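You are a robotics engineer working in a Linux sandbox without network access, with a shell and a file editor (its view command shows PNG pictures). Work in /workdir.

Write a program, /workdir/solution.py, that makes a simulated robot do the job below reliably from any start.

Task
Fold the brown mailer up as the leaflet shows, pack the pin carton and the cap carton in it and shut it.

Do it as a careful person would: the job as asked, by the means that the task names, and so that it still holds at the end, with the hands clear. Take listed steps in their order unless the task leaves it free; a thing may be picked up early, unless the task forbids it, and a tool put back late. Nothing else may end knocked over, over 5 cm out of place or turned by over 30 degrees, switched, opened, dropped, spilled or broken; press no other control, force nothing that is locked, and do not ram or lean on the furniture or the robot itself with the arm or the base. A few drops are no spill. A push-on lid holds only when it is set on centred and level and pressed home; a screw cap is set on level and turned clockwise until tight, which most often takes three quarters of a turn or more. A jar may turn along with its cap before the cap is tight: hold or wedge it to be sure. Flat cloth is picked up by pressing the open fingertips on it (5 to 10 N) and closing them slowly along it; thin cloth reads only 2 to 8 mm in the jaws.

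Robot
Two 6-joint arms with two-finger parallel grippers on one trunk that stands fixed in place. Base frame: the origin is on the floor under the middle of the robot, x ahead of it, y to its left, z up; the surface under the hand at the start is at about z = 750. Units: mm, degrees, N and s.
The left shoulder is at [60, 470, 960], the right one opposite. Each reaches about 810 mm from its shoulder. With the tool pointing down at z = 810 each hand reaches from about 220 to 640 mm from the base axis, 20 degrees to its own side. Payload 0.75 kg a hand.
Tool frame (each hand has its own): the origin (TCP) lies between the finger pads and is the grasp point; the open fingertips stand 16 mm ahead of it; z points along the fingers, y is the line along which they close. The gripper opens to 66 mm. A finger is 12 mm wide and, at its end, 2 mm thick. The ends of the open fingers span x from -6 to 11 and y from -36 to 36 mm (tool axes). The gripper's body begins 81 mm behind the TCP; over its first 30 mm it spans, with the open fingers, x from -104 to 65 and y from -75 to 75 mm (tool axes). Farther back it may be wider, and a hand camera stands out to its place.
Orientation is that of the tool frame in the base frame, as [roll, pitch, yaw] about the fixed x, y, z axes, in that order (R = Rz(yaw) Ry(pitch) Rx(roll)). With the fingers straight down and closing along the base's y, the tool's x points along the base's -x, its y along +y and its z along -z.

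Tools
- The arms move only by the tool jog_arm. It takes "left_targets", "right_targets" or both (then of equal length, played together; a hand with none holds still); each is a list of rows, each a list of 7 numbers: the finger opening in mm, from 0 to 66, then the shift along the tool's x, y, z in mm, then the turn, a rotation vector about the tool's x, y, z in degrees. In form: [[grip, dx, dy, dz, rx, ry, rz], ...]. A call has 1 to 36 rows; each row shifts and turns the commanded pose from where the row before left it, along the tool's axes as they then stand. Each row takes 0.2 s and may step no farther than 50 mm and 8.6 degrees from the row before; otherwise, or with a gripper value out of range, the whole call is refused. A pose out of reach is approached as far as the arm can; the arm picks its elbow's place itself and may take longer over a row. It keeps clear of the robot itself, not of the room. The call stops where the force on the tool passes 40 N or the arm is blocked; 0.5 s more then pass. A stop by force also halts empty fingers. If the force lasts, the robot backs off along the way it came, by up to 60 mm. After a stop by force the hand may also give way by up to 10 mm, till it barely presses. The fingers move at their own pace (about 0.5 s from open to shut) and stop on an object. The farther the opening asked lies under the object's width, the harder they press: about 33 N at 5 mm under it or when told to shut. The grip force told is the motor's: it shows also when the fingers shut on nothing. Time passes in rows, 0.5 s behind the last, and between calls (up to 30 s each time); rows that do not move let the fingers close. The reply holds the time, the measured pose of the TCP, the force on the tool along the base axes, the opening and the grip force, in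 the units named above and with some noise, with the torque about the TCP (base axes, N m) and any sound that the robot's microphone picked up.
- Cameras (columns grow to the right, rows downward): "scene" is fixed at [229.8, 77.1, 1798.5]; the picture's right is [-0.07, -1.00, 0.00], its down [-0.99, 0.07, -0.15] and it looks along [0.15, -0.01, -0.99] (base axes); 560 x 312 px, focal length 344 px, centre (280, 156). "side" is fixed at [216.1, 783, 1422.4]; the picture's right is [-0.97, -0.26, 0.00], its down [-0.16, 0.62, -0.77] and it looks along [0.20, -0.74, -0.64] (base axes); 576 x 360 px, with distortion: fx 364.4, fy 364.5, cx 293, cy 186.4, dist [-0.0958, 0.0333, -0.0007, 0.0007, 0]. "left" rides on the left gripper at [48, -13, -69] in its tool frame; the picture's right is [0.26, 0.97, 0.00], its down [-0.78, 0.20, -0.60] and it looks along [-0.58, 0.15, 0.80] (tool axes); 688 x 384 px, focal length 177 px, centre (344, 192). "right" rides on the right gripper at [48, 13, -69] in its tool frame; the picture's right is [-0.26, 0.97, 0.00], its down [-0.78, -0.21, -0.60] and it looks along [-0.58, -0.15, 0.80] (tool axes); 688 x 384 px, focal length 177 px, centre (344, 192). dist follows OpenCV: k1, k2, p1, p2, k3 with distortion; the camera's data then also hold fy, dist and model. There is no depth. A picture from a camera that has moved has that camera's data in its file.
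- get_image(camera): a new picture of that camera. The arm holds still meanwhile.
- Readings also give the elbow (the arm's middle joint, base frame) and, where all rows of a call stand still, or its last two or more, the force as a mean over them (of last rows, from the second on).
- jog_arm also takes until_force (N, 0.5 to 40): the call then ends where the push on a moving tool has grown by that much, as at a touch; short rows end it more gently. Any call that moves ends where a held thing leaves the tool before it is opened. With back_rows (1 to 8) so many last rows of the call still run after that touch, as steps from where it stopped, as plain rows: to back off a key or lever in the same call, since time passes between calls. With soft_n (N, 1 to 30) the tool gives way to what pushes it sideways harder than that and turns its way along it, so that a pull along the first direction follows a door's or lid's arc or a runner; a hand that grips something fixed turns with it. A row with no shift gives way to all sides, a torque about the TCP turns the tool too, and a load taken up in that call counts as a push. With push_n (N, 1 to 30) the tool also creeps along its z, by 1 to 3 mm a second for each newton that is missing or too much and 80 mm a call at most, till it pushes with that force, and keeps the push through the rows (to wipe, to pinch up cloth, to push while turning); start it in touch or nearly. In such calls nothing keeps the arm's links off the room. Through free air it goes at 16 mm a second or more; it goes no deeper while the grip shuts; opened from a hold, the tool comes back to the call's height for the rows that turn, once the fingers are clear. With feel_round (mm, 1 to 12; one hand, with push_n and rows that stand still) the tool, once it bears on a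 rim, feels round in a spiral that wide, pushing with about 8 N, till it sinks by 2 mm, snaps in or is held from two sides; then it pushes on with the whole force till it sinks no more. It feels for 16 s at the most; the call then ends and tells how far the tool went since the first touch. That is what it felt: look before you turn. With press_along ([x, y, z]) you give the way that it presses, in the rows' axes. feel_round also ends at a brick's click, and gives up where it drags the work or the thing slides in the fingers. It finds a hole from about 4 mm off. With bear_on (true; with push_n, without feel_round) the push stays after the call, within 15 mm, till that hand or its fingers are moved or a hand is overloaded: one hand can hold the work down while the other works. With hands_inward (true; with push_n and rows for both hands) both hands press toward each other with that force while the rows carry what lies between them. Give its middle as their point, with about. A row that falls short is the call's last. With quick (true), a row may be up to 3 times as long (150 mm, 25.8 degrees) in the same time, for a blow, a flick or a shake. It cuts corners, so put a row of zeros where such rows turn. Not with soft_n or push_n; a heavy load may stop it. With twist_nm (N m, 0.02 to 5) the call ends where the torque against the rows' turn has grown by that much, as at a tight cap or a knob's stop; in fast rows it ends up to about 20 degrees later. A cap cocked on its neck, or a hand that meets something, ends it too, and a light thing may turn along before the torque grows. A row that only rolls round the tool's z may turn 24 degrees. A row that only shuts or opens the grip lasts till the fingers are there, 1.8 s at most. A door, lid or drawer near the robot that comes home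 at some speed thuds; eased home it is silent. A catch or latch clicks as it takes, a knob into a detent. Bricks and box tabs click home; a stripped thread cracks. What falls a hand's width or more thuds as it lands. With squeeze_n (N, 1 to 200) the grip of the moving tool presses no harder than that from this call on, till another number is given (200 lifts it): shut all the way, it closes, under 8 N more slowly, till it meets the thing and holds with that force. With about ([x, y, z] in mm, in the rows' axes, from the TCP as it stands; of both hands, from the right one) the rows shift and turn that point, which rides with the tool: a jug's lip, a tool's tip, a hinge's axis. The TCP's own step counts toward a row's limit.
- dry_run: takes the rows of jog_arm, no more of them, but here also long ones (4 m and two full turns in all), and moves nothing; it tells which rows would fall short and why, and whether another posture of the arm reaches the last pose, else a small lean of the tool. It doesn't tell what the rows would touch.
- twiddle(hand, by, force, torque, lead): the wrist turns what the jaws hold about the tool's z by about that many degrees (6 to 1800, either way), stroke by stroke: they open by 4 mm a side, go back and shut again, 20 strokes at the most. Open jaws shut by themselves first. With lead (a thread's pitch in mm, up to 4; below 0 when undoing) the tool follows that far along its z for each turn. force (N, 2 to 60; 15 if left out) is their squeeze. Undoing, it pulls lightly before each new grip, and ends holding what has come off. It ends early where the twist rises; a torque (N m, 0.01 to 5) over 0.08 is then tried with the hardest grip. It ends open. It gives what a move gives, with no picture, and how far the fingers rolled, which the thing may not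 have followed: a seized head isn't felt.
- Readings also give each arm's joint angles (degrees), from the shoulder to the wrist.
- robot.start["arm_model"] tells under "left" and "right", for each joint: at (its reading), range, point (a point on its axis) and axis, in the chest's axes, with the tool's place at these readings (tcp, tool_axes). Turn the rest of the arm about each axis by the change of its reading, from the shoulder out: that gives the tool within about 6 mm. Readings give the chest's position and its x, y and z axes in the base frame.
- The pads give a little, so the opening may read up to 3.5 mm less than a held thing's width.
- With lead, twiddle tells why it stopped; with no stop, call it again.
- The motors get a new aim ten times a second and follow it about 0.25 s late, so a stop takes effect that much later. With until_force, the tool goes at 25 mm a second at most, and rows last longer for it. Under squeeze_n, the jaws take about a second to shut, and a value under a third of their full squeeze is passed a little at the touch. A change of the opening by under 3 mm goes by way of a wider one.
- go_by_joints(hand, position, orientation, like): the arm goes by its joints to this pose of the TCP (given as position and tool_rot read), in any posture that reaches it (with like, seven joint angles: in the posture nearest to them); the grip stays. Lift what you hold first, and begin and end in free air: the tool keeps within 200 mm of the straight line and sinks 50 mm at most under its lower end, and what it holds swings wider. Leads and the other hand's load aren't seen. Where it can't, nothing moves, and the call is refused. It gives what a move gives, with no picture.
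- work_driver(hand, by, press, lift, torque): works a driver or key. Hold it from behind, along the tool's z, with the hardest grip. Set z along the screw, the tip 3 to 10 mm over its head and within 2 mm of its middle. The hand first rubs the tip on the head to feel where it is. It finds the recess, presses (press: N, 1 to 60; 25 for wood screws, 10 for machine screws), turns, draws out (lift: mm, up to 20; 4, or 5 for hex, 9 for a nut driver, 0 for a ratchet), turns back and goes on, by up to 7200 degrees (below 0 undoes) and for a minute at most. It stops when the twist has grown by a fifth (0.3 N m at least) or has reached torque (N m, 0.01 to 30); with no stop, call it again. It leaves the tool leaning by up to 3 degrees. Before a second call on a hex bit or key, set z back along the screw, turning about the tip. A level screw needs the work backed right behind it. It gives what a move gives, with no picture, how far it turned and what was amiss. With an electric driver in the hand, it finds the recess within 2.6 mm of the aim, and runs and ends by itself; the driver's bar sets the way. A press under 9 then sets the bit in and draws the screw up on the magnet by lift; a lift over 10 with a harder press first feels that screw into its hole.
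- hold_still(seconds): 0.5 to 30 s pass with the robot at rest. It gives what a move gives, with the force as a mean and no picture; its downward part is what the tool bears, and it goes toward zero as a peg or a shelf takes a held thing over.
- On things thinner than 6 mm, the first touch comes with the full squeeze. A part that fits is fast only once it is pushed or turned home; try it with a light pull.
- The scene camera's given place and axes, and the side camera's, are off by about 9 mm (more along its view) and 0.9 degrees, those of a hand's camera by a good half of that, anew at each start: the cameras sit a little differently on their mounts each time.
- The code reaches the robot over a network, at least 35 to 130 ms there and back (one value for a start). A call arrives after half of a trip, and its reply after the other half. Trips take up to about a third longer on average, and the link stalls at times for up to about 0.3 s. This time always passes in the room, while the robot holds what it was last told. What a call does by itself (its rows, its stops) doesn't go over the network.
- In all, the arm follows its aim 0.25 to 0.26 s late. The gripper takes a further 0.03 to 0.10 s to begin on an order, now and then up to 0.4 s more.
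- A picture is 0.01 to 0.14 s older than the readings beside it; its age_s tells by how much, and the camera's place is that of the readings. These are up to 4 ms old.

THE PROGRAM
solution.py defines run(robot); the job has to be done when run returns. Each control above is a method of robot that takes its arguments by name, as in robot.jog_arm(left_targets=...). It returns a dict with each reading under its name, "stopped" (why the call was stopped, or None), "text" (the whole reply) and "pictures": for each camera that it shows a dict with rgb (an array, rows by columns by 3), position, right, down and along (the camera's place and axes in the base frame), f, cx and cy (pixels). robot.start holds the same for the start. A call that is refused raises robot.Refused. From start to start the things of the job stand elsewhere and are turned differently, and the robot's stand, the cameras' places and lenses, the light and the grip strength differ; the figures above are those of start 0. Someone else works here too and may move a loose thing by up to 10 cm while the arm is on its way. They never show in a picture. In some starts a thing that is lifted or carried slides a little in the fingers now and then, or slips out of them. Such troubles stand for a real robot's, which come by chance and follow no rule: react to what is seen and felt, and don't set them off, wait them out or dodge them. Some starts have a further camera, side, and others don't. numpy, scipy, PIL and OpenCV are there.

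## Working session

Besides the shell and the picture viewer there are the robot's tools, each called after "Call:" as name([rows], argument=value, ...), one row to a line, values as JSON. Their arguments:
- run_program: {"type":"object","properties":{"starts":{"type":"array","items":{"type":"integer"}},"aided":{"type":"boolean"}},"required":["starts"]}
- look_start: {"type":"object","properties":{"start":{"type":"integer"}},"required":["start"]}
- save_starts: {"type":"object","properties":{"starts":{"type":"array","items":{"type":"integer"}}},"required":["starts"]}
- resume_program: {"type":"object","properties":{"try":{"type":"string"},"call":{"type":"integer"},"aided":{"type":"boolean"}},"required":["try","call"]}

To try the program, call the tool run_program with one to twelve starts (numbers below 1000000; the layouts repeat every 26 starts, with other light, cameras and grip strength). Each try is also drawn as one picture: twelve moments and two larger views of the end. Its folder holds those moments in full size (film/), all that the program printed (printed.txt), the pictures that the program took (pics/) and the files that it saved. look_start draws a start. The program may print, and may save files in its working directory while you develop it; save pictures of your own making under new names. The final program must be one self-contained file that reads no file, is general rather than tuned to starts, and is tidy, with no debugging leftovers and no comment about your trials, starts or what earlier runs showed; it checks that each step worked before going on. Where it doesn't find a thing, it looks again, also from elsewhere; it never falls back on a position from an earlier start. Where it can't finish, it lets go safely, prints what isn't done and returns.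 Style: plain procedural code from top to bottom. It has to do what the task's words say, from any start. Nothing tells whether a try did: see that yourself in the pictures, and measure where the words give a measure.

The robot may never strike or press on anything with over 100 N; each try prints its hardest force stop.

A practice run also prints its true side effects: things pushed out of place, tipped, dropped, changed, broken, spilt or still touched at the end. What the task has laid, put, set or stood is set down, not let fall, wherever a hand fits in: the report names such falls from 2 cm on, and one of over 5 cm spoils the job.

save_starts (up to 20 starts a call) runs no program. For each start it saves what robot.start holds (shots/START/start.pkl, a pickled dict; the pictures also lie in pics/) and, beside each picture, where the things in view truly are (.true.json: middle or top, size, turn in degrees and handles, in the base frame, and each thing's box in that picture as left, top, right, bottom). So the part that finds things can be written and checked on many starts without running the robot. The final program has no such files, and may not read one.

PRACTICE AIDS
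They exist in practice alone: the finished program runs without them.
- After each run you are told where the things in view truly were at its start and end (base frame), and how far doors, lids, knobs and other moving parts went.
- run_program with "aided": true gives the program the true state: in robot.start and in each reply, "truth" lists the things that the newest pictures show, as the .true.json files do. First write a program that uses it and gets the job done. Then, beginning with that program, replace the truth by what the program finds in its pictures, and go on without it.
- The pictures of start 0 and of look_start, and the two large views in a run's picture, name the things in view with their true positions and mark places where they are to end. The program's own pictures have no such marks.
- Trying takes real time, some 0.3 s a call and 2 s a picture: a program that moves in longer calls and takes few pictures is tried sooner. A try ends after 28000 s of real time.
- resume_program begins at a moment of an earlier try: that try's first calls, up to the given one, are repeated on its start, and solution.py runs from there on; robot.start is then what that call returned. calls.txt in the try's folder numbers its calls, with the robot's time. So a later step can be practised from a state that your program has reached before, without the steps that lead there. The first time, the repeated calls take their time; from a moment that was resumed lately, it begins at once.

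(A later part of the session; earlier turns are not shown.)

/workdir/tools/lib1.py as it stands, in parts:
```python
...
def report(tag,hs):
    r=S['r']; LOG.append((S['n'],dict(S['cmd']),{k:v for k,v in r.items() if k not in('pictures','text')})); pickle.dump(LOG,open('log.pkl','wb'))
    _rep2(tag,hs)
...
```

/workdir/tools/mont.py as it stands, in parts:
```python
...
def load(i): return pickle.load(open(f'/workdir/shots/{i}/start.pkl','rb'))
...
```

```bash
cd /workdir; mkdir -p src; cat > src/a_core.py <<'E'
import numpy as np
import cv2
from scipy.ndimage import map_coordinates
from scipy.optimize import least_squares
from scipy.spatial.transform import Rotation

# ---------------------------------------------------------------- the arms

TABLE = 750.0
UPPER_ARM, FOREARM, HAND = 305.9, 300.0, 199.8
SIDE = {'left': 1, 'right': -1}
OTHER = {'left': 'right', 'right': 'left'}
SAG = np.array([0.0, 1.15, 0.5, 0.0, 0.05, 0.0])            # degrees a joint rests below its aim
STICTION = np.array([0.25, 0.7, 0.5, 0.12, 0.12, 0.3])      # degrees a moving joint trails its aim
GIVE = np.array([1.2, 0.24, 0.27, 4.0, 1.2, 4.0])           # degrees a joint yields per N m
UP = np.array([0.0, 0.0, 1.0])
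STATE = {}


class Trouble(Exception):
    """A step did not work."""


def turn(vector):
    return Rotation.from_rotvec(np.array(vector, float), degrees=True).as_matrix()


def turn_of(matrix):
    return Rotation.from_matrix(matrix).as_rotvec(degrees=True)


def heading(degrees):
    return np.array([np.cos(np.radians(degrees)), np.sin(np.radians(degrees)), 0.0])


def shoulder(hand):
    return np.array([60.0, 470.0 * SIDE[hand], 960.0])


def forward(hand, q):
    """TCP pose at the joint angles q, with a point on each joint's axis and the axis itself."""
    waist = turn([0, 0, q[0]])
    elbow = shoulder(hand) + UPPER_ARM * (waist @ turn([0, q[1] + 11.31 - 90, 0]))[:, 0]
    fore = waist @ turn([0, q[1] + q[2] - 90, 0])
    wrist = elbow + FOREARM * fore[:, 0]
    rolled = fore @ turn([q[3], 0, 0])
    end = rolled @ turn([0, q[4], 0]) @ turn([q[5], 0, 0])
    points = np.array([shoulder(hand), shoulder(hand), elbow, wrist, wrist, wrist])
    axes = np.array([UP, waist[:, 1], waist[:, 1], fore[:, 0], rolled[:, 1], end[:, 0]])
    return wrist + HAND * end[:, 0], np.stack([-end[:, 2], end[:, 1], end[:, 0]], 1), points, axes


def inverse(hand, position, rotation):
    """Joint angles for a TCP pose, elbow up and wrist bent down."""
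    wrist = position - HAND * rotation[:, 2] - shoulder(hand)
    reach = min(np.linalg.norm(wrist), UPPER_ARM + FOREARM - 0.01)
    rise = np.degrees(np.arctan2(wrist[2], np.hypot(wrist[0], wrist[1])))
    upper = rise + np.degrees(np.arccos((UPPER_ARM ** 2 + reach ** 2 - FOREARM ** 2) / (2 * UPPER_ARM * reach)))
    lower = rise - np.degrees(np.arccos((FOREARM ** 2 + reach ** 2 - UPPER_ARM ** 2) / (2 * FOREARM * reach)))
    waist = np.degrees(np.arctan2(wrist[1], wrist[0]))
    m = (turn([0, 0, waist]) @ turn([0, -lower, 0])).T @ np.stack([rotation[:, 2], rotation[:, 1], -rotation[:, 0]], 1)
    bends = np.degrees([np.arctan2(m[1, 0], -m[2, 0]), np.arccos(np.clip(m[0, 0], -1, 1)), np.arctan2(m[0, 1], m[0, 2])])
    return np.array([waist, 90 - 11.31 - upper, upper + 11.31 - lower, *bends])


def comfortable(q):
    return q[1] < 68 and 22 < q[2] < 172 and abs(q[3]) < 168 and 10 < q[4] < 120 and abs(q[5]) < 168


def read_pose(hand):
    reply = STATE['reply']
    return np.array(reply[hand + '_position']), Rotation.from_euler('xyz', reply[hand + '_tool_rot'], degrees=True).as_matrix()


def true_joints(hand):
    return inverse(hand, *read_pose(hand)) + STATE[hand]['offsets']


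def to_base(point):
    x, y, yaw = STATE['box']
    return np.array([x, y, TABLE]) + turn([0, 0, yaw]) @ np.array(point, float)


def to_box(point):
    x, y, yaw = STATE['box']
    return turn([0, 0, -yaw]) @ (np.array(point, float) - [x, y, TABLE])


def box_axes():
    return turn([0, 0, STATE['box'][2]])


def tilted(towards, lean, camera=180):
    """Tool orientation in the mailer's axes: camera towards one heading, then the body leaning towards another."""
    x = heading(camera)
    return turn(lean * heading(towards + 90)) @ np.stack([x, np.cross(x, UP), -UP], 1)


def fingertip(finger, grip):
    """The end of one finger (finger is +1 or -1 along the tool's y), or the point between both (0), in tool axes."""
    return np.array([3.0, finger * (grip / 2 + 1), 16.0])


def where(hand, finger=0):
    """Where a fingertip is now, in the mailer's frame."""
    position, rotation = forward(hand, true_joints(hand))[:2]
    return to_box(position + rotation @ fingertip(finger, STATE['reply'][hand + '_grip_width']))


def felt(hand):
    return box_axes().T @ np.array(STATE['reply'][hand + '_ft_force'])


def jump(hand, point, rotation, finger=0):
    """Go by the joints, through free air, to put a fingertip at a point of the mailer's frame."""
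    arm = STATE[hand]
    rotation = box_axes() @ rotation
    position = to_base(point) - rotation @ fingertip(finger, arm['grip'])
    q = inverse(hand, position, rotation) - arm['offsets'] - arm['sag']
    aim = forward(hand, q)[:2]
    flip = -SIDE[hand]
    STATE['reply'] = STATE['robot'].go_by_joints(
        hand=hand, position=aim[0].tolist(), orientation=Rotation.from_matrix(aim[1]).as_euler('xyz', degrees=True).tolist(),
        like=[float(v) for v in (flip * q[0] - 90 * 0, q[1], 0, q[2], flip * q[3], q[4], flip * q[5])])
    arm.update(aim=aim, goal=(position, rotation), push=np.zeros(3))
    if STATE['reply']['stopped']:
        stopped(hand)


def stopped(hand):
    """After a stop the robot aims at where its hands are."""
    for each in SIDE:
        STATE[each].update(aim=read_pose(each), goal=forward(each, true_joints(each))[:2], push=np.zeros(3))
    raise Trouble('the %s hand was stopped: %s' % (hand, STATE['reply']['stopped']))


def way(point=None, rotation=None, grip=None, push=None):
    """A waypoint in the mailer's frame; what is left out stays as it was. push is the force to exert there."""
    return point, rotation, grip, push


def move(hand, ways, finger=0, pace=20.0):
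    """Lead a fingertip through the waypoints, pace mm a row, making up for the joints' sag, friction and give."""
    arm = STATE[hand]
    position, rotation = arm['goal']
    grip, push = arm['grip'], arm['push']
    stations = []
    for point, new_rotation, new_grip, new_push in ways:
        start = position + rotation @ fingertip(finger, grip)
        shift = np.zeros(3) if point is None else to_base(point) - start
        twist = np.zeros(3) if new_rotation is None else turn_of(box_axes() @ new_rotation @ rotation.T)
        widen = 0 if new_grip is None else new_grip - grip
        more = np.zeros(3) if new_push is None else box_axes() @ np.array(new_push, float) - push
        count = int(np.ceil(max(np.linalg.norm(shift) / pace, np.linalg.norm(twist) / min(6, pace / 1.5),
                                np.linalg.norm(more) / 4, abs(widen) / (pace if finger else 30), 0.1)))
        for share in np.arange(1, count + 1) / count:
            turned = turn(share * twist) @ rotation
            tip = start + share * shift
            stations.append((tip - turned @ fingertip(finger, grip + share * widen), turned, grip + share * widen, push + share * more, tip))
        position, rotation, grip, push = stations[-1][:4]
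    before = first = true_joints(hand)
    last = inverse(hand, *arm['goal'])
    drive = np.zeros(6)
    aims = []
    for position, rotation, grip, push, tip in stations:
        q = inverse(hand, position, rotation)
        if not comfortable(q):
            raise Trouble('the %s hand cannot reach there' % hand)
        points, axes = forward(hand, q)[2:]
        drive = np.clip(drive + (q - (last if arm['push'].any() else before)) / 0.12, -1, 1)
        rest = q - arm['offsets'] - arm['sag'] + GIVE * (np.cross(tip - points, push) * axes).sum(1) / 1000
        aims.append((rest + drive * STICTION, grip))
        before = last = q
    aims += [aims[-1], (rest, grip)]
    rows = []
    aim = arm['aim']
    for q, opening in aims:
        target = forward(hand, q)[:2]
        shift, twist = target[0] - aim[0], turn_of(aim[1].T @ target[1])
        parts = int(max(np.linalg.norm(shift) / 48, np.linalg.norm(twist) / 8.4)) + 1
        for part in range(parts):
            rows.append([float(v) for v in (opening, *((aim[1] @ turn(twist * part / parts)).T @ shift / parts), *(twist / parts))])
        aim = target
    free = not push.any() and not arm['push'].any()
    arm.update(aim=aim, goal=(position, rotation), grip=grip, push=push)
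    for start in range(0, len(rows), 36):
        STATE['reply'] = STATE['robot'].jog_arm(**{hand + '_targets': rows[start:start + 36]})
        if STATE['reply']['stopped']:
            stopped(hand)
    return true_joints(hand) - before, drive


def pause(seconds):
    STATE['reply'] = STATE['robot'].hold_still(seconds=seconds)


def wake(robot):
    STATE.clear()
    STATE.update(robot=robot, reply=robot.start, box=np.zeros(3), angles={})
    for hand in SIDE:
        STATE[hand] = dict(offsets=np.zeros(6), mount=np.zeros(6), sag=SAG.copy(), aim=read_pose(hand), goal=read_pose(hand),
                           grip=66.0, push=np.zeros(3))

E
python3 - <<'E'
exec(open('/workdir/src/a_core.py').read())
import pickle
np.set_printoptions(suppress=True,precision=2)
M,am,D=pickle.load(open('/workdir/runs/016_start5/cal.pkl','rb'))
for h,pc,Rc,r,p in D[0:5:2]+D[13:18:2]:
    STATE['reply']=r; P,R=read_pose(h); q=inverse(h,P,R); P2,R2,_,_=forward(h,q)
    print(h,q,r[h+'_joint angles'],P2-P,turn_of(R2@R.T))
print(tilted(-90,45,180))
E
```

```text
right [64.95 43.09 58.94 -0.04 79.64 71.45] [64.9, 43.2, 0.0, 58.9, 0.0, 79.6, 71.4] [-0. -0.  0.] [-0.  0. -0.]
right [ 39.98  19.22 133.75 103.55  29.49 -49.53] [40.0, 19.3, 0.0, 133.7, -76.4, -29.5, 130.4] [ 0. -0. -0.] [-0. -0.  0.]
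right [ 72.31  40.65  69.7  -20.81  68.64  86.27] [72.3, 40.7, 0.0, 69.7, -20.8, 68.6, 86.2] [-0. -0. -0.] [-0. -0.  0.]
left [-62.86  34.95  73.56   0.05  73.15 -55.56] [62.8, 35.1, 0.0, 73.5, 0.0, 73.1, 55.5] [0. 0. 0.] [0. 0. 0.]
left [-27.53  24.03 124.2  -74.42  43.33  41.46] [27.5, 24.2, 0.0, 124.0, 74.3, 43.4, -41.4] [ 0.  0. -0.] [-0. -0. -0.]
left [-70.05  30.24  88.19  21.6   55.6  -74.52] [70.0, 30.3, 0.0, 88.1, -21.6, 55.6, 74.4] [0. 0. 0.] [-0. -0. -0.]
[[-1.    0.    0.  ]
 [ 0.    0.71  0.71]
 [ 0.    0.71 -0.71]]
```

```bash
cd /workdir; python3 - <<'E'
import re
s=open('src/a_core.py').read().replace("flip * q[0] - 90 * 0","flip * q[0]").replace("before = first = true_joints","before = true_joints")
open('src/a_core.py','w').write(s)
E
cat > src/b_see.py <<'E'

# ---------------------------------------------------------------- the mailer's shape
# Its frame: the origin under the middle of the floor, a towards the lid, b to the left, z up.

CARD = 2.6
OUTLINES = {
    'floor': [(-51.5, -88.2), (51.5, -88.2), (51.5, 88.2), (-51.5, 88.2)],
    'front wall': [(-51.5, 84.8), (-110.4, 84.8), (-110.4, 9), (-104, 7), (-101.5, 0), (-104, -7), (-110.4, -9),
                   (-110.4, -84.8), (-51.5, -84.8)],
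    'back wall': [(51.5, -84.8), (110.4, -84.8), (110.4, 84.8), (51.5, 84.8)],
    'lid': [(110.4, -76.9), (210, -76.9), (210, 76.9), (110.4, 76.9)],
    'tuck flap': [(210, -73), (247, -73), (258, -68), (263, -57), (263, 57), (258, 68), (247, 73), (210, 73)],
}
HINGES = {'front wall': ('floor', 0, -51.5), 'back wall': ('floor', 0, 51.5), 'lid': ('back wall', 0, 110.4),
          'tuck flap': ('lid', 0, 210.0)}                 # parent, the axis across the crease, the crease's place
SIDE_PARTS = {
    'wing': ('lid', 76.9, [(114, 76.9), (203, 76.9), (203, 81), (186, 126), (160, 126), (140, 116), (124, 101), (114, 84)]),
    'back ear': ('back wall', 84.8, [(54.5, 84.8), (108.5, 84.8), (107, 104), (92, 130), (58, 130), (54.5, 126)]),
    'front ear': ('front wall', 84.8, [(-54.5, 84.8), (-108.5, 84.8), (-107, 104), (-92, 130), (-58, 130), (-54.5, 126)]),
    'outer wall': ('floor', 88.2, [(-51.5, 88.2), (51.5, 88.2), (51.5, 147.3), (-51.5, 147.3)]),
    'wall top': ('outer wall', 147.3, [(-48.5, 147.3), (48.5, 147.3), (48.5, 154), (-48.5, 154)]),
    'inner wall': ('wall top', 154.0, [(-48.5, 154), (48.5, 154), (48.5, 210), (-48.5, 210)]),
}
for _side, _sign in SIDE.items():
    for _name, (_parent, _crease, _outline) in SIDE_PARTS.items():
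        OUTLINES[_side + ' ' + _name] = [(a, _sign * b) for a, b in _outline]
        HINGES[_side + ' ' + _name] = (_side + ' ' + _parent if _parent in SIDE_PARTS else _parent, 1, _sign * _crease)


def edge_samples(outline):
    """Points along both rims of a panel, and the rim's direction at each."""
    corners = np.array(outline, float)
    points, directions = [], []
    for first, second in zip(corners, np.roll(corners, -1, 0)):
        length = np.linalg.norm(second - first)
        count = max(1, int(length / 4))
        for share in (np.arange(count) + 0.5) / count:
            for z in (0, CARD):
                points.append([*(first + share * (second - first)), z])
                directions.append([*((second - first) / length), 0])
    return np.array(points), np.array(directions)


SAMPLES = {name: edge_samples(outline) for name, outline in OUTLINES.items()}


def panel_poses(angles):
    poses = {'floor': (np.eye(3), np.zeros(3))}
    for name, (parent, across, crease) in HINGES.items():
        angle = np.radians(angles.get(name, 0.0)) * np.sign(crease)
        fold = np.eye(3)
        fold[across, across] = fold[2, 2] = np.cos(angle)
        fold[2, across], fold[across, 2] = np.sin(angle), -np.sin(angle)
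        pivot = np.array([0, 0, CARD / 2])
        pivot[across] = crease
        rotation, origin = poses[parent]
        poses[name] = (rotation @ fold, origin + rotation @ (pivot - fold @ pivot))
    return poses


def rim_points(angles, along=0.0):
    poses = panel_poses(angles)
    return np.vstack([(points + along * directions) @ poses[name][0].T + poses[name][1]
                      for name, (points, directions) in SAMPLES.items()])


# ---------------------------------------------------------------- seeing

def take(name):
    """A picture: brown is about 1 on card and 0 on the table, clear is 0 where the black robot hides the view."""
    picture = STATE['robot'].get_image(camera=name)['pictures'][name]
    return prepare(name, picture)


def prepare(name, picture):
    smooth = cv2.GaussianBlur(picture['rgb'].astype(np.float32), (0, 0), 0.7) + 6
    warmth = np.log(smooth[..., 0] / smooth[..., 2])
    light = smooth.max(2)
    counts, edges = np.histogram(warmth[light > 80], np.arange(-0.4, 1.2, 0.02))
    counts = np.convolve(counts, [1, 2, 3, 2, 1], 'same')
    grey = edges[np.argmax(np.sqrt(counts[:-18] * (counts[18:] + 0.002 * counts.max())) * (counts[:-18] + 1) ** 0.1)] + 0.01
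    view = dict(name=name, brown=(warmth - grey) / 0.36, clear=(light > 50).astype(np.float32), smooth=smooth,
                axes=np.stack([picture['right'], picture['down'], picture['along']], 1), place=np.array(picture['position']),
                lens=(picture['f'], picture['cx'] - 0.5, picture['cy'] - 0.5))
    if name in SIDE:
        place, axes = STATE[name]['camera']
        rotation = view['axes'] @ axes.T
        view['joints'] = inverse(name, view['place'] - rotation @ place, Rotation.from_matrix(rotation).as_matrix())
    return view


def camera_of(view, box, offsets=None, mount=None):
    """The camera's axes, place and lens in the frame of a mailer that lies at box = (x, y, yaw)."""
    axes, place = view['axes'], view['place']
    if view['name'] in SIDE:
        arm = STATE[view['name']]
        mount = arm['mount'] if mount is None else mount
        position, rotation = forward(view['name'], view['joints'] + (arm['offsets'] if offsets is None else offsets))[:2]
        axes, place = rotation @ arm['camera'][1] @ turn(mount[3:]), position + rotation @ (arm['camera'][0] + mount[:3])
    back = turn([0, 0, -box[2]])
    return back @ axes, back @ (place - [box[0], box[1], TABLE]), view['lens']


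def nudged(camera, by):
    return turn(by[3:6]) @ camera[0], camera[1] + by[:3], camera[2]


def project(camera, points):
    axes, place, (focal, column, row) = camera
    seen = (points - place) @ axes
    return np.array([column, row]) + focal * seen[..., :2] / np.maximum(seen[..., 2:], 8), seen[..., 2]


def sample(image, pixels):
    return map_coordinates(image, [pixels[..., 1], pixels[..., 0]], order=1)


def silhouette(camera, angles, shape):
    poses = panel_poses(angles)
    mask = np.zeros(shape, np.uint8)
    for name, outline in OUTLINES.items():
        corners = np.array(outline, float)
        rim = np.vstack([np.linspace(a, b, 4, endpoint=False) for a, b in zip(corners, np.roll(corners, -1, 0))])
        for z in (0, CARD / 2, CARD):
            pixels = project(camera, np.c_[rim, np.full(len(rim), z)] @ poses[name][0].T + poses[name][1])[0]
            cv2.fillPoly(mask, [np.round(np.clip(pixels, -4000, 4000) * 8).astype(np.int32)], 1, shift=3)
    return mask.astype(np.float32)


def rim_matches(view, camera, angles, reach):
    """Pair the model's outline with the nearest card-to-table edges of the picture, within reach pixels."""
    pixels, depth = project(camera, rim_points(angles))
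    tangent = project(camera, rim_points(angles, 1.0))[0] - pixels
    normal = tangent[:, ::-1] * [1, -1] / (np.linalg.norm(tangent, axis=1, keepdims=True) + 1e-9)
    mask = silhouette(camera, angles, view['brown'].shape)
    step = sample(mask, pixels - 1.6 * normal) - sample(mask, pixels + 1.6 * normal)
    normal *= np.where(step < 0, -1, 1)[:, None]
    outer = np.nonzero((np.abs(step) > 0.6) & (depth > 20) & (sample(mask, pixels + 5 * normal) < 0.3)
                       & (sample(mask, pixels - 4 * normal) > 0.7))[0]
    span = np.arange(-reach - 3, reach + 5)
    lines = pixels[outer, None] + span[None, :, None] * normal[outer, None]
    brown, clear = sample(view['brown'], lines), sample(view['clear'], lines) > 0.9
    k = np.arange(3, len(span) - 4)
    edge = ((brown[:, k] >= 0.5) & (brown[:, k + 1] < 0.5) & (brown[:, k - 2] > 0.65) & (brown[:, k - 2] < 1.7)
            & (brown[:, k + 3] < 0.4) & clear[:, k - 2] & clear[:, k] & clear[:, k + 1] & clear[:, k + 3])
    offset = span[k] + (brown[:, k] - 0.5) / np.maximum(brown[:, k] - brown[:, k + 1], 1e-6)
    nearest = np.argmin(np.where(edge, np.abs(offset), 1e9), 1)
    rows = np.arange(len(outer))
    found = edge[rows, nearest]
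    index = outer[found]
    visible = clear[:, reach] & clear[:, reach + 6]
    return index, normal[index], pixels[index] + offset[rows, nearest][found, None] * normal[index], outer[visible]


def misses(camera, points, matches):
    index, normal, pixels = matches[:3]
    return ((project(camera, points[index])[0] - pixels) * normal).sum(1)


def fit_outline(views, model, spread, reaches=(30, 22, 16, 11, 8, 6, 4, 3, 3)):
    """Adjust the parameters of model(x) -> (cameras, angles), each within about its spread, to the pictures' edges."""
    spread = np.array(spread, float)
    x = np.zeros(len(spread))
    for reach in reaches:
        cameras, angles = model(x * spread)
        matches = [rim_matches(view, camera, angles, reach) for view, camera in zip(views, cameras)]

        def errors(trial):
            cameras, angles = model(trial * spread)
            points = rim_points(angles)
            return np.concatenate([misses(camera, points, each) for camera, each in zip(cameras, matches)])

        error = errors(x)
        slopes = np.stack([(errors(x + 0.01 * unit) - error) * 100 for unit in np.eye(len(x))], 1)
        step, scale = np.zeros(len(x)), max(1.0, reach / 4)
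        for _ in range(4):
            weights = 1 / (1 + ((error + slopes @ step) / scale) ** 2) / (3 * scale) ** 2
            information = slopes.T @ (slopes * weights[:, None]) + np.eye(len(x))
            step = -np.linalg.solve(information, slopes.T @ (weights * error) + x)
        x = x + step
    doubt = np.sqrt(np.diag(np.linalg.inv(information))) * spread
    share = len(error) / max(40, sum(len(each[3]) for each in matches))
    return x * spread, doubt, share, matches


def plan_view(view, image, height, cell, centre, size):
    """An image laid out on a level plane of the base frame: rows run along x, columns along y."""
    steps = (np.arange(size) - size // 2) * cell
    x, y = np.meshgrid(centre[0] + steps, centre[1] + steps, indexing='ij')
    pixels, depth = project(camera_of(view, np.zeros(3)), np.stack([x, y, np.full(x.shape, height)], -1))
    return sample(image, pixels) * (depth > 20)


def find_blank(view):
    """Search a picture for the flat blank; gives (x, y, yaw) and how well it matches."""
    votes = np.where((view['brown'] > 0.5) & (view['brown'] < 1.6), 1.0, -1.0) * view['clear']
    plan = plan_view(view, votes, CARD, 4.0, (370, 0), 271).astype(np.float32)
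    best = (-1e9, None)
    for yaw in range(-60, 61, 3):
        shape = np.zeros((151, 151), np.float32)
        for outline in OUTLINES.values():
            corners = np.array(outline) @ turn([0, 0, yaw])[:2, :2].T / 4 + 75
            cv2.fillPoly(shape, [np.round(corners[:, ::-1] * 8).astype(np.int32)], 1, shift=3)
        scores = cv2.matchTemplate(plan, 1.5 * shape - 0.5 * cv2.dilate(shape, np.ones((11, 11))), cv2.TM_CCORR) / shape.sum()
        row, column = np.unravel_index(np.argmax(scores), scores.shape)
        if scores[row, column] > best[0]:
            best = (scores[row, column], np.array([370 + 4.0 * (row - 60), 4.0 * (column - 60), yaw]))
    return best[1], best[0]


def sight_blank(view):
    """The flat blank's place as one picture gives it, and that picture's edge matches; None if it is not seen well."""
    box, score = find_blank(view)
    camera = camera_of(view, box)
    _, _, share, matches = fit_outline([view], lambda x: ([nudged(camera, x)], {}), [15, 15, 12, 4, 4, 4],
                                       (40, 30, 22, 16, 11, 8, 6, 4, 3, 3))
    return (box, matches[0]) if score > 0.2 and share > 0.65 and len(matches[0][0]) > 100 else None


def solve_calibration(sightings):
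    """Fit the blank's place and each arm's joint offsets and camera mount; gives each picture's mean miss."""
    spread = np.array([100, 100, 30] + [1.5, 1, 1, 4, 2, 3, 5, 5, 5, 0.6, 0.6, 0.6] * 2, float)
    start = np.r_[np.median([box for _, box, _ in sightings], 0), np.zeros(24)]
    points = rim_points({})

    def errors(x):
        own = {'left': x[3:15], 'right': x[15:]}
        return [misses(camera_of(view, x[:3], own[view['name']][:6], own[view['name']][6:]), points, matches)
                for view, _, matches in sightings]

    x = least_squares(lambda x: np.concatenate([each / 8 for each in errors(x)] + [(x - start) / spread]), start, x_scale=spread).x
    STATE['box'] = x[:3]
    STATE['left'].update(offsets=x[3:9], mount=x[9:15])
    STATE['right'].update(offsets=x[15:21], mount=x[21:])
    return [np.abs(each).mean() for each in errors(x)]


def note_cameras():
    for hand in SIDE:
        picture = STATE['robot'].start['pictures'][hand]
        position, rotation = read_pose(hand)
        axes = np.stack([picture['right'], picture['down'], picture['along']], 1)
        STATE[hand]['camera'] = (rotation.T @ (np.array(picture['position']) - position), rotation.T @ axes)

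E
cat > tools/t1.py <<'E'
exec(open('/workdir/src/a_core.py').read()); exec(open('/workdir/src/b_see.py').read())
import pickle,time,types
np.set_printoptions(suppress=True,precision=1,linewidth=150)
for st in(5,23):
    M,am,D=pickle.load(open(f'/workdir/runs/016_start{st}/cal.pkl','rb'))
    wake(types.SimpleNamespace(start=pickle.load(open(f'/workdir/shots/{st}/start.pkl','rb')))); note_cameras()
    Sg=[];t0=time.time()
    for h,pc,Rc,r,p in D:
        v=prepare(h,p); s=sight_blank(v)
        if s is None: print('none',h,find_blank(v))
        else: Sg.append((v,*s))
    print(time.time()-t0,np.std([s[1] for s in Sg],0))
    R=[s for s in Sg if s[0]['name']=='right'];L=[s for s in Sg if s[0]['name']=='left']
    for sel in(range(11),(0,2,6,7),(0,2,4,6,7),(0,2,5,6,9)):
        m=solve_calibration([R[i] for i in sel]+[L[i] for i in sel])
        print(STATE['box'],M['c'],round(max(m),2),STATE['right']['offsets'],STATE['right']['mount'],STATE['left']['offsets'])
E
python3 tools/t1.py
```

```text
5.011341571807861 [15.4 13.   2.2]
[350.6  10.6  -7.2] [347.  13. 750.] 2.28 [ 1.   0.8 -0.7 -3.9 -0.1  3.6] [ 1.9  6.2 -3.5 -0.7 -0.2 -0. ] [ 0.2 -0.1 -0.6 -1.2  0.2  1.5]
[353.4  11.8  -6.7] [347.  13. 750.] 1.28 [ 0.8  1.3 -1.5 -4.2 -0.1  3.2] [ 1.9  6.  -4.6 -0.3 -0.3 -0.1] [ 0.4 -0.2 -0.5 -1.2  0.1  1.2]
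[352.4  11.7  -6.7] [347.  13. 750.] 1.41 [ 0.9  1.1 -1.2 -4.1 -0.1  3.1] [ 2.2  6.2 -3.3 -0.4 -0.3 -0.1] [ 0.3 -0.2 -0.5 -1.2  0.1  1.3]
[350.9  11.3  -7.1] [347.  13. 750.] 1.09 [ 1.2  1.2 -1.2 -4.1  0.2  3.7] [ 1.3  5.2 -4.4 -0.6  0.   0.1] [ 0.1 -0.2 -0.5 -1.2  0.3  1.5]
none left (array([378.,  56., -12.]), np.float32(0.75666237))
none left (array([406., 132.,  -3.]), np.float32(0.38561243))
4.988759517669678 [20.1 18.5  4.3]
[372.4  23.3   3.2] [371.  30. 750.] 4.17 [-1.8 -0.2  0.5  1.7  1.2 -2.7] [-2.9  3.7  5.1 -0.1 -0.3 -0.4] [ 1.6 -0.  -0.5 -6.6 -0.4 -0.8]
[374.9  24.7   3. ] [371.  30. 750.] 1.04 [-1.6  0.5 -0.3  1.6  1.6 -2.4] [-4.7  3.7  2.6 -0.4 -0.3 -0.4] [ 1.7  1.  -1.5 -6.5 -0.1 -0.8]
[375.2  23.5   3. ] [371.  30. 750.] 1.34 [-1.8  0.3 -0.   1.6  1.5 -2.5] [-4.6  3.4  3.4 -0.4 -0.3 -0.4] [ 1.7  0.4 -1.  -6.4 -0.3 -0.7]
[373.1  26.6   3.4] [371.  30. 750.] 1.1 [-1.4  0.3 -0.2  1.6  1.5 -2.5] [-5.   2.8  4.5 -0.3 -0.2 -0.4] [ 1.9 -0.  -0.3 -6.7 -0.3 -0.6]
```

```bash
cd /workdir; cat > tools/t2.py <<'E'
exec(open('/workdir/src/a_core.py').read()); exec(open('/workdir/src/b_see.py').read())
import pickle,time,types
from collections import defaultdict
np.set_printoptions(suppress=True,precision=1,linewidth=150)
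# top view mosaics of brownness, using per-picture poses
acc=np.zeros((620,900));wt=acc.copy(); g=acc.copy()
A,B=np.meshgrid(np.arange(620)/1.5-130,np.arange(900)/2*1.0-225,indexing='ij'); A=np.arange(620)[:,None]/1.5-130+0*B; B=np.arange(900)[None]/2.-225+0*A
A,B=np.meshgrid(np.arange(820)/2-130,np.arange(900)/2-225,indexing='ij'); acc=0*A;wt=0*A;g=0*A
for st in(5,23):
    T=pickle.load(open(f'/workdir/runs/016_start{st}/true.pkl','rb')); M,am,D=pickle.load(open(f'/workdir/runs/016_start{st}/cal.pkl','rb'))
    wake(types.SimpleNamespace(start=pickle.load(open(f'/workdir/shots/{st}/start.pkl','rb')))); note_cameras()
    for h,r,p,Rt,ot,info in T:
        v=prepare(h,p); cam=(M['Z'].T@Rt,M['Z'].T@(ot-M['c']),v['lens']); P=np.stack([A,B,0*A+CARD],-1)
        px,d=project(cam,P); dist=np.linalg.norm(P-cam[1],axis=-1)
        w=(sample(cv2.erode(v['clear'],np.ones((3,3))),px)>.99)*(d>20)*(cam[1][2]/dist)**4*(200/d)**2
        acc+=w*sample(v['brown'],px); wt+=w; l=v['smooth'][...,0]; g+=w*sample(l/cv2.GaussianBlur(l,(0,0),6),px)
a=acc/(wt+1e-9); a=(a+a[:,::-1][:,np.r_[0,0:899]])/2; g/=wt+1e-9
im=cv2.cvtColor(np.clip((a*0.6+0.2+(g-1)*2)*255,0,255).astype(np.uint8),cv2.COLOR_GRAY2BGR)[:,450:]
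im=cv2.resize(im,None,fx=1.7,fy=1.7,interpolation=cv2.INTER_CUBIC)
for n,o in OUTLINES.items():
    o=np.array(o); cv2.polylines(im,[np.round((np.c_[o[:,1]*2,(o[:,0]+130)*2]*1.7+.35)*8).astype(np.int32)],True,(0,0,255),1,cv2.LINE_AA,3)
cv2.imwrite('/workdir/view/a.png',cv2.rotate(im,cv2.ROTATE_90_COUNTERCLOCKWISE))
def cross(line,xs):
    i=np.nonzero((line[:-1]-.5)*(line[1:]-.5)<0)[0]; return np.array([xs[k]+.5*(line[k]-.5)/(line[k]-line[k+1]) for k in i])
for b in(0,30,68,80,95,110,120,130+10,180): print('b',b,cross(a[:,450+2*b],A[:,0]))
for aa in(-100,-75,0,30,75,100,120,130,145,160,175,195,225,250,258): print('a',aa,cross(a[2*(aa+130),450:],B[0,450:]))
E
python3 tools/t2.py
```

```text
b 0 [-100.   263.4]
b 30 [-110.3  263.2]
b 68 [-110.4  253.2]
b 80 [-110.4   -9.9    8.6  202.5]
b 95 [-107.7  107.8  119.   197.1]
b 110 [-104.2  105.   132.6  191.8]
b 120 [-98.6  99.1 145.8 188.2]
b 140 [-53.5  51.9]
b 180 [-48.   46.9]
a -100 [  0.4   1.6 117.5]
a -75 [130.5]
a 0 [ 78.6  82.1 212.4]
a 30 [203.9 204.  206.9]
a 75 [131.1]
a 100 [118.6]
a 120 [96.4]
a 130 [107.7]
a 145 [119.4]
a 160 [126.4]
a 175 [126.7]
a 195 [101.2]
a 225 [72.5]
a 250 [69.7]
a 258 [63.9]
```

View /workdir/view/a.png

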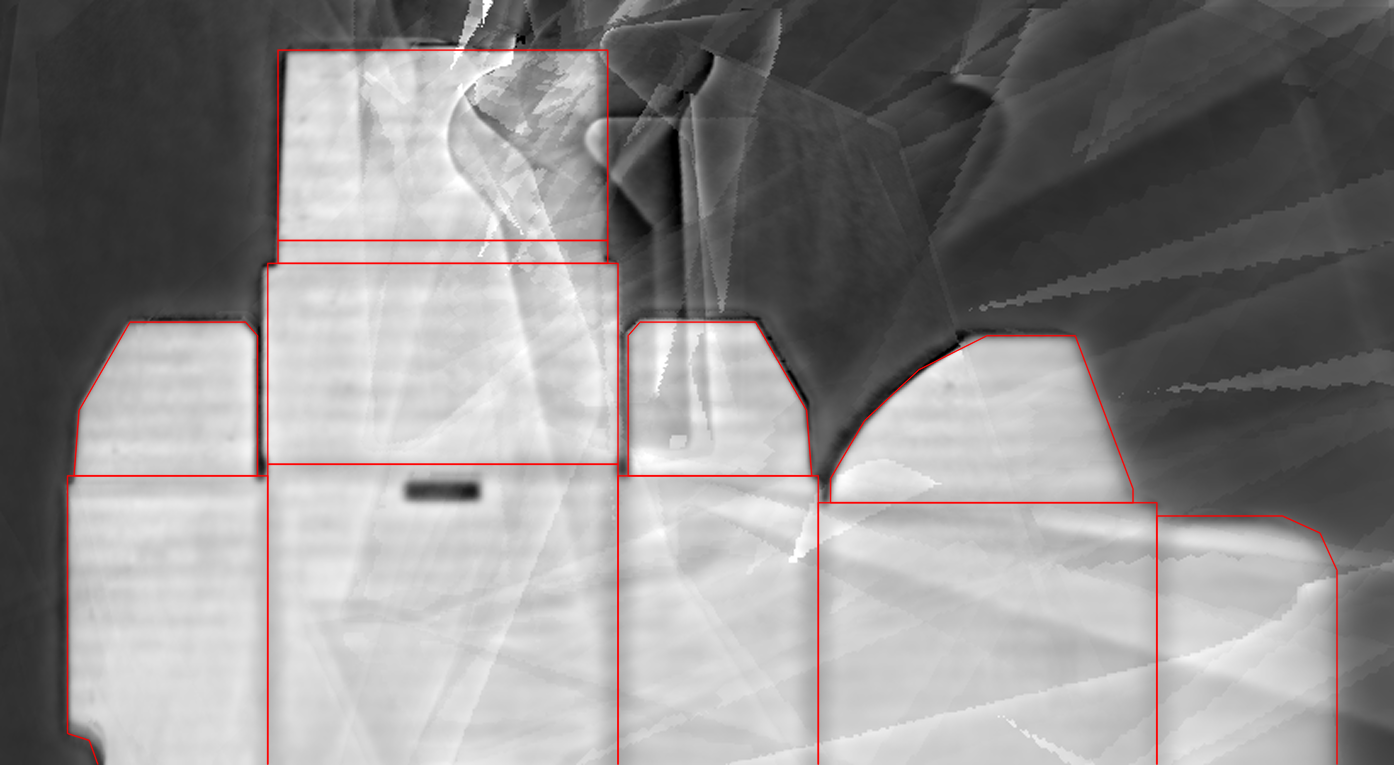

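```bash
cd /workdir; python3 - <<'E'
s=open('src/b_see.py').read()
s=s.replace("(48.5, 154), (48.5, 210), (-48.5, 210)]),","(48.5, 154), (46.3, 210), (10, 210), (9, 212.4),\n                                       (-9, 212.4), (-10, 210), (-46.3, 210)]),")
s=s.replace("(92, 130), (58, 130)","(92, 130.6), (58, 130.6)").replace("(-92, 130), (-58, 130)","(-92, 130.6), (-58, 130.6)").replace("(-101.5, 0)","(-100.5, 0)")
s+='''
def rest(hand):
    """Take a hand up and out to its own side."""
    box, STATE['box'] = STATE['box'], np.zeros(3)
    try:
        jump(hand, (330, 330 * SIDE[hand], 200), tilted(0, 0))
    finally:
        STATE['box'] = box


def calibrate():
    """Look at the flat blank from several postures of each arm, to learn where it lies and how the arms misread."""
    postures = [((-60, 30, 130), 0, 0, 180), ((-30, 150, 75), 90, 45, 180), ((-30, 40, 100), 135, 35, 180),
                ((0, 120, 105), 0, 0, 90), ((0, 100, 85), 90, 40, 90)]
    guess = np.array([350.0, 0, 0])
    sightings = []
    for hand, side in SIDE.items():
        rest(OTHER[hand])
        for (a, b, z), towards, lean, camera in postures:
            STATE['box'] = np.array([np.clip(guess[0], 330, 400), side * max(side * guess[1], -20), 0])
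            jump(hand, (a, side * b, z), tilted(side * towards, lean, side * camera))
            view = take(hand)
            sighting = sight_blank(view)
            if sighting:
                sightings.append((view, *sighting))
                guess = sighting[0]
    for _ in range(3):
        if min(sum(view['name'] == hand for view, _, _ in sightings) for hand in SIDE) < 4:
            return False
        miss = solve_calibration(sightings)
        if max(miss) < 1.5:
            return True
        del sightings[int(np.argmax(miss))]
    return False

'''
open('src/b_see.py','w').write(s)
E
cat > src/z_dev.py <<'E'

# ================= development only
import pickle, glob
np.set_printoptions(suppress=True, precision=1, linewidth=150)
DEV = dict(n=0, log=[], truth={})
class Proxy:
    def __init__(s, r): s.r = r; s.start = r.start; s.Refused = r.Refused
    def __getattr__(s, k):
        def call(**kw):
            r = getattr(s.r, k)(**kw); DEV['n'] += 1
            DEV['truth'] = {t['name']: t for t in r.get('truth', [])} or DEV['truth']
            if k == 'get_image':
                pickle.dump((r, {a: b for a, b in STATE.items() if a not in ('robot', 'reply')}), open('p%d_%s.pkl' % (DEV['n'], kw['camera']), 'wb'))
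            else:
                snd = [l for l in r['text'].split('\n') if 'sound' in l.lower() or 'heard' in l.lower()]
                if snd: print('   #', DEV['n'], *snd)
                DEV['log'].append((DEV['n'], k, {h: dict(STATE[h]) for h in SIDE}, {a: b for a, b in r.items() if a not in ('pictures', 'text')}))
            return r
        return call
SH = {'left':'L','right':'R','front':'f','back':'b','outer':'out','inner':'in','wall':'','ear':'e','top':'top','lid':'lid','wing':'w','tuck':'tuck','flap':''}
def f0(v, n=0): return '(' + ' '.join('%.*f' % (n, x) for x in v) + ')'
def parts():
    o = []; s = ''
    for n, t in DEV['truth'].items():
        if 'now' in t and abs(t['now']) > 1: o.append(''.join(SH[w] for w in n.split()[2:]) + '=%d' % round(t['now']))
        elif n == 'brown mailer':
            q = to_box(t['centre']); s = '[%d %d %d y%d%s] ' % (round(q[0]), round(q[1]), round(q[2]), round(t['yaw'] + 90 - STATE['box'][2]), ' t%d' % t['tilt'] if t['tilt'] > 1 else '')
    return s + ' '.join(sorted(o))
def tell(tag='', h=None, finger=0):
    s = '%d %s' % (DEV['n'], tag)
    if h:
        p, R = STATE[h]['goal']; g = to_box(p + R @ fingertip(finger, STATE[h]['grip'])); w = where(h, finger)
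        s += ' %s%s e%s F%s' % (h[0], f0(w), f0(w - g, 1), f0(felt(h)))
        if STATE[h]['grip'] < STATE['reply'][h + '_grip_width'] - 1: s += ' g%.1f' % STATE['reply'][h + '_grip_width']
    print(s, parts())
def pic(c, tag=''):
    STATE['robot'].get_image(camera=c); tell('pic ' + c + ' ' + tag)
def mark(name):
    pickle.dump(({a: b for a, b in STATE.items() if a not in ('robot', 'reply')}, DEV['n']), open('mark_%s.pkl' % name, 'wb')); print('== mark', name, 'call', DEV['n'])
def resume(robot, run, name):
    st, DEV['n'] = pickle.load(open(glob.glob('/workdir/runs/%03d_*/mark_%s.pkl' % (run, name))[0], 'rb'))
    STATE.update(st); STATE.update(robot=Proxy(robot), reply=robot.start); DEV['truth'] = {t['name']: t for t in robot.start.get('truth', [])}
def begin(robot):
    wake(Proxy(robot)); note_cameras(); DEV['truth'] = {t['name']: t for t in robot.start.get('truth', [])}
def run(robot):
    try: trial(robot)
    except Trouble as e: print('TROUBLE', e); tell()
    finally: pickle.dump(DEV['log'], open('log.pkl', 'wb'))
E
cat > mk.sh <<'E'
#!/bin/bash
cat /workdir/src/[a-y]_*.py /workdir/src/z_dev.py - > /workdir/solution.py; python3 -m py_compile /workdir/solution.py
E
./mk.sh <<'E'
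def trial(robot):
    begin(robot); print(calibrate(),STATE['box']); tell('cal')
    for h in SIDE: print(STATE[h]['offsets'],STATE[h]['mount'])
    rest('right'); mark('cal')
    jump('left',(0,160,130),tilted(0,0,90))
    for cam in(180,-90,0):
        jump('right',(0,-70,130),tilted(0,0,cam)); pic('left')
    move('right',[way(grip=0)]); pause(0.5); pic('left')
    rest('left')
    jump('right',(0,-100,100),tilted(-90,30,180))
    for p in[(0,-100,60),(0,-60,60),(0,-60,40),(30,-60,40),(30,-100,40),(0,-100,40),(0,-100,45),(0,-95,45),(0,-95,42),(-60,-200,30),(-60,-200,15),(-60,-190,15)]:
        d,dr=move('right',[way(p)],pace=10); tell('mv','right'); print('      ',d.round(2)*10,dr)
    pause(5); tell('5s','right')
E
```

```text
(no output)
```

Call:
run_program(starts=[5], aided=true)

```text
start 5: the program ran to its end; ended at 75 s after 48 calls; force stops 0; side effects: none; picture: runs/017_start5/film.png
truly, at the start (base frame, mm): brown mailer middle [347.0, 13.0, 751.0], turned -97.0 degrees; pin carton middle [307.0, 330.0, 758.0], turned -135.0 degrees; brown mailer inside top [351.0, 13.0, 753.0], turned -97.0 degrees; cap carton middle [402.0, -326.0, 759.0], turned 80.0 degrees; brown mailer right inner wall middle [324.0, -168.0, 751.0], turned to -0.0 degrees (shut 90.0, open 0.0); brown mailer right wall top middle [328.0, -136.0, 751.0], turned to -0.0 degrees (shut 90.0, open 0.0); brown mailer left outer wall middle [363.0, 130.0, 751.0], turned to -0.0 degrees (shut 90.0, open 0.0); brown mailer right back ear middle [412.0, -103.0, 751.0], turned to 0.0 degrees (shut 90.0, open 0.0); brown mailer left front ear middle [282.0, 130.0, 751.0], turned to -0.0 degrees (shut 90.0, open 0.0); brown mailer right outer wall middle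 [332.0, -104.0, 751.0], turned to -0.0 degrees (shut 90.0, open 0.0); brown mailer left wall top middle [367.0, 163.0, 751.0], turned to -0.0 degrees (shut 90.0, open 0.0); brown mailer left inner wall middle [371.0, 195.0, 751.0], turned to -0.0 degrees (shut 90.0, open 0.0); brown mailer left back ear middle [440.0, 110.0, 751.0], turned to 0.0 degrees (shut 90.0, open 0.0); brown mailer right lid wing middle [494.0, -105.0, 751.0], turned to 0.0 degrees (shut 90.0, open 0.0); brown mailer front wall middle [267.0, 24.0, 751.0], turned to 0.0 degrees (shut 90.0, open 0.0); brown mailer right front ear middle [255.0, -83.0, 751.0], turned to -0.0 degrees (shut 90.0, open 0.0)
truly, at the end (base frame, mm): brown mailer middle [347.0, 13.0, 751.0], turned -97.0 degrees; pin carton middle [307.0, 330.0, 758.0], turned -135.0 degrees; brown mailer inside top [351.0, 13.0, 753.0], turned -97.0 degrees; cap carton middle [402.0, -326.0, 759.0], turned 80.0 degrees; brown mailer right inner wall middle [324.0, -168.0, 751.0], turned to -0.0 degrees (shut 90.0, open 0.0); brown mailer right wall top middle [328.0, -136.0, 751.0], turned to -0.0 degrees (shut 90.0, open 0.0); brown mailer right front ear middle [255.0, -83.0, 751.0], turned to -0.0 degrees (shut 90.0, open 0.0); brown mailer right outer wall middle [332.0, -104.0, 751.0], turned to -0.0 degrees (shut 90.0, open 0.0); brown mailer right back ear middle [412.0, -103.0, 751.0], turned to 0.0 degrees (shut 90.0, open 0.0); brown mailer front wall middle [267.0, 24.0, 751.0], turned to 0.0 degrees (shut 90.0, open 0.0); brown mailer right lid wing middle [494.0, -105.0, 751.0], turned to 0.0 degrees (shut 90.0, open 0.0); brown mailer back wall middle [428.0, 3.0, 751.0], turned to -0.0 degrees (shut 90.0, open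 0.0); brown mailer left inner wall middle [371.0, 195.0, 751.0], turned to -0.0 degrees (shut 90.0, open 0.0); brown mailer left wall top middle [367.0, 163.0, 751.0], turned to -0.0 degrees (shut 90.0, open 0.0); brown mailer lid middle [507.0, -7.0, 751.0], turned to -0.0 degrees (shut 90.0, open 0.0); brown mailer left outer wall middle [363.0, 130.0, 751.0], turned to -0.0 degrees (shut 90.0, open 0.0)
truly, parts that move: brown mailer right inner wall turns from 90 (shut) to 0 (open) degrees: -0 at the start, -0 to -0 on the way, -0 at the end; brown mailer right wall top turns from 90 (shut) to 0 (open) degrees: -0 at the start, -0 to -0 on the way, -0 at the end; brown mailer left outer wall turns from 90 (shut) to 0 (open) degrees: -0 at the start, -0 to -0 on the way, -0 at the end; brown mailer right back ear turns from 90 (shut) to 0 (open) degrees: 0 at the start, 0 to 0 on the way, 0 at the end; brown mailer left front ear turns from 90 (shut) to 0 (open) degrees: -0 at the start, -0 to -0 on the way, -0 at the end; brown mailer right outer wall turns from 90 (shut) to 0 (open) degrees: -0 at the start, -0 to -0 on the way, -0 at the end; brown mailer left wall top turns from 90 (shut) to 0 (open) degrees: -0 at the start, -0 to -0 on the way, -0 at the end; brown mailer left inner wall turns from 90 (shut) to 0 (open) degrees: -0 at the start, -0 to -0 on the way, -0 at the end
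True [350.4  12.5  -7.2]
22 cal [-3 0 1 y0] 
[ 0.2 -0.1 -0.4 -1.2  0.2  1.5] [ 4.2 -0.9  2.6 -0.6 -0.2 -0.1]
[ 1.   0.7 -0.6 -3.6 -0.5  3.5] [ 0.8  7.4 -2.5 -0.6 -0.4 -0.2]
== mark cal call 23
26 pic left  [-3 0 1 y0] 
28 pic left  [-3 0 1 y0] 
30 pic left  [-3 0 1 y0] 
33 pic left  [-3 0 1 y0] 
36 mv r(0 -100 61) e(0.4 -0.4 0.9) F(0 -0 -0) [-3 0 1 y0] 
       [-1.  -1.6  0.9  1.2  0.4 -1.8] [-1.  1.  1.  1. -1. -1.]
37 mv r(-1 -61 61) e(-1.1 -1.0 0.6) F(0 -2 -0) [-3 0 1 y0] 
       [ 0.2 -2.6  3.2  1.   0.1 -0.7] [ 1.  1. -1. -1.  1.  1.]
38 mv r(-0 -59 42) e(-0.0 0.7 2.3) F(0 1 0) [-3 0 1 y0] 
       [ 0.7 -2.4 -1.4 -5.3  2.   2.2] [-0.2  1.   0.1  1.  -1.  -1. ]
39 mv r(30 -60 41) e(0.1 -0.2 0.5) F(0 1 0) [-3 0 1 y0] 
       [-0.3 -0.9  0.5  0.6  0.1  0.9] [-1.  1. -1. -1.  1. -1.]
40 mv r(32 -99 41) e(1.6 1.4 0.7) F(2 3 -1) [-3 0 1 y0] 
       [ 0.2  0.3 -1.   3.7 -4.1 -2.1] [-1. -1.  1.  1. -1. -1.]
41 mv r(-0 -98 42) e(-0.1 2.3 2.0) F(0 0 0) [-3 0 1 y0] 
       [ 1.8 -1.6 -0.3  6.5 -2.6 -6.5] [ 1.  -1.   1.   1.  -1.   0.4]
42 mv r(-1 -99 46) e(-0.9 0.8 0.5) F(0 1 0) [-3 0 1 y0] 
       [ 1.4 -0.7  0.6  2.8 -1.  -2.3] [-1.  -1.  -0.3 -1.   1.   1. ]
43 mv r(0 -95 46) e(0.0 -0.2 0.7) F(-1 -1 -1) [-3 0 1 y0] 
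       [ 0.8 -1.2 -1.  -9.7  1.1  9.2] [ 1.  1. -1. -1.  1.  1.]
44 mv r(-1 -93 45) e(-0.7 1.6 2.6) F(-0 1 1) [-3 0 1 y0] 
       [ 1.1 -2.7 -0.3  3.2  1.1 -3. ] [-0.7  1.   1.   1.  -1.  -1. ]
45 mv r(-58 -197 35) e(2.3 2.8 5.1) F(-0 -1 1) [-3 0 1 y0] 
       [ 1.  -7.6 -2.2 -4.5 -1.6  6.6] [-1. -1.  1.  1. -1. -1.]
46 mv r(-58 -199 17) e(1.6 0.7 2.3) F(-0 0 -0) [-3 0 1 y0] 
       [-1.7 -3.4 -0.7 -2.4  0.8 -3.4] [-0.8  1.   0.8  1.  -0.1 -1. ]
47 mv r(-57 -187 18) e(2.8 3.3 3.1) F(1 2 0) [-3 0 1 y0] 
       [ 0.8 -2.8 -3.5  5.3 -2.  -3.8] [ 1.  1. -1. -1. -1.  1.]
48 5s r(-58 -187 18) e(2.5 2.9 3.1) F(1 2 -0) [-3 0 1 y0]
```

```bash
cd /workdir; cat > tools/t3.py <<'E'
exec(open('/workdir/src/a_core.py').read()); exec(open('/workdir/src/b_see.py').read())
import pickle,glob
np.set_printoptions(suppress=True,precision=2,linewidth=150)
def load(pts,ax,p):
    s,e,w=pts[0],pts[2],pts[3]
    ms=[(0.8,(s+e)/2,2),(0.75,(w+e)/2,3),(0.8,(w+p)/2-15*ax[5],6)]
    return np.array([sum(m*9.81*np.cross(c-pts[j],[0,0,-1])@ax[j]/1000 for m,c,upto in ms if j<upto) for j in range(6)])
X=[]
for st in(5,23):
    M,am,D=pickle.load(open(f'/workdir/runs/016_start{st}/cal.pkl','rb')); prev=None
    for h,pc,Rc,r,p in D:
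        STATE['reply']=r; q=inverse(h,*read_pose(h)); qc=inverse(h,pc,Rc); P,R,pts,ax=forward(h,q)
        if prev is not None and prev[0]==h: X.append((st*10+(h=='left'),q-qc,q-prev[1],load(pts,ax,P)))
        prev=(h,q)
for key in(50,51,230,231):
  for j in(0,1,2):
    Y=[(e[j],np.sign(d[j]),g[j]) for k,e,d,g in X if k==key and abs(d[j])>3]; Y=np.array(Y)
    A=np.c_[Y[:,2],Y[:,1]*Y[:,2]] if j else np.c_[1+0*Y[:,1],Y[:,1]]
    c=np.linalg.lstsq(A,Y[:,0],rcond=None)[0]; print(key,j,c*(10 if j else 1),np.std(A@c-Y[:,0]).round(2),end=' | ')
  print()
ims=[]
for n in(26,28,33):
    r,S=pickle.load(open(f'/workdir/runs/017_start5/p{n}_left.pkl','rb')); STATE.update(S); v=prepare('left',r['pictures']['left']); cam=camera_of(v,np.zeros(3))
    L=pickle.load(open('/workdir/runs/017_start5/log.pkl','rb')); STATE['reply']=[l for l in L if l[0]<n][-1][3]
    p,R=forward('right',true_joints('right'))[:2]; k=0 if n!=28 else 1
    U,Z=np.meshgrid(np.arange(-130,130,.6),np.arange(-230,40,.6)); P=p-[0,0,TABLE]+U[...,None]*R[:,k]+Z[...,None]*R[:,2]
    px=project(cam,P)[0]; im=np.stack([sample(v['smooth'][...,c],px) for c in(2,1,0)],-1); im=(255*(np.clip(im,0,255)/255)**.5).astype(np.uint8).copy()
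    for u in range(-120,130,20): cv2.line(im,(int((u+130)/.6),0),(int((u+130)/.6),500),(0,0,255) if u==0 else (0,160,0),1)
    for z in range(-220,40,20): cv2.line(im,(0,int((z+230)/.6)),(500,int((z+230)/.6)),(0,0,255) if z==0 else (0,160,0),1)
    ims.append(im)
cv2.imwrite('/workdir/view/a.png',np.hstack(ims))
E
python3 tools/t3.py
```

```text
50 0 [-0.   -0.19] 0.09 | 50 1 [ 1.76 -1.04] 0.07 | 50 2 [ 1.44 -1.57] 0.15 | 
51 0 [-0.01 -0.19] 0.06 | 51 1 [ 1.68 -1.01] 0.08 | 51 2 [ 1.65 -1.51] 0.14 | 
230 0 [-0.01 -0.33] 0.04 | 230 1 [ 1.69 -1.02] 0.11 | 230 2 [ 1.53 -1.45] 0.16 | 
231 0 [-0.   -0.29] 0.09 | 231 1 [ 1.72 -0.88] 0.11 | 231 2 [ 1.21 -1.13] 0.4 | 
```

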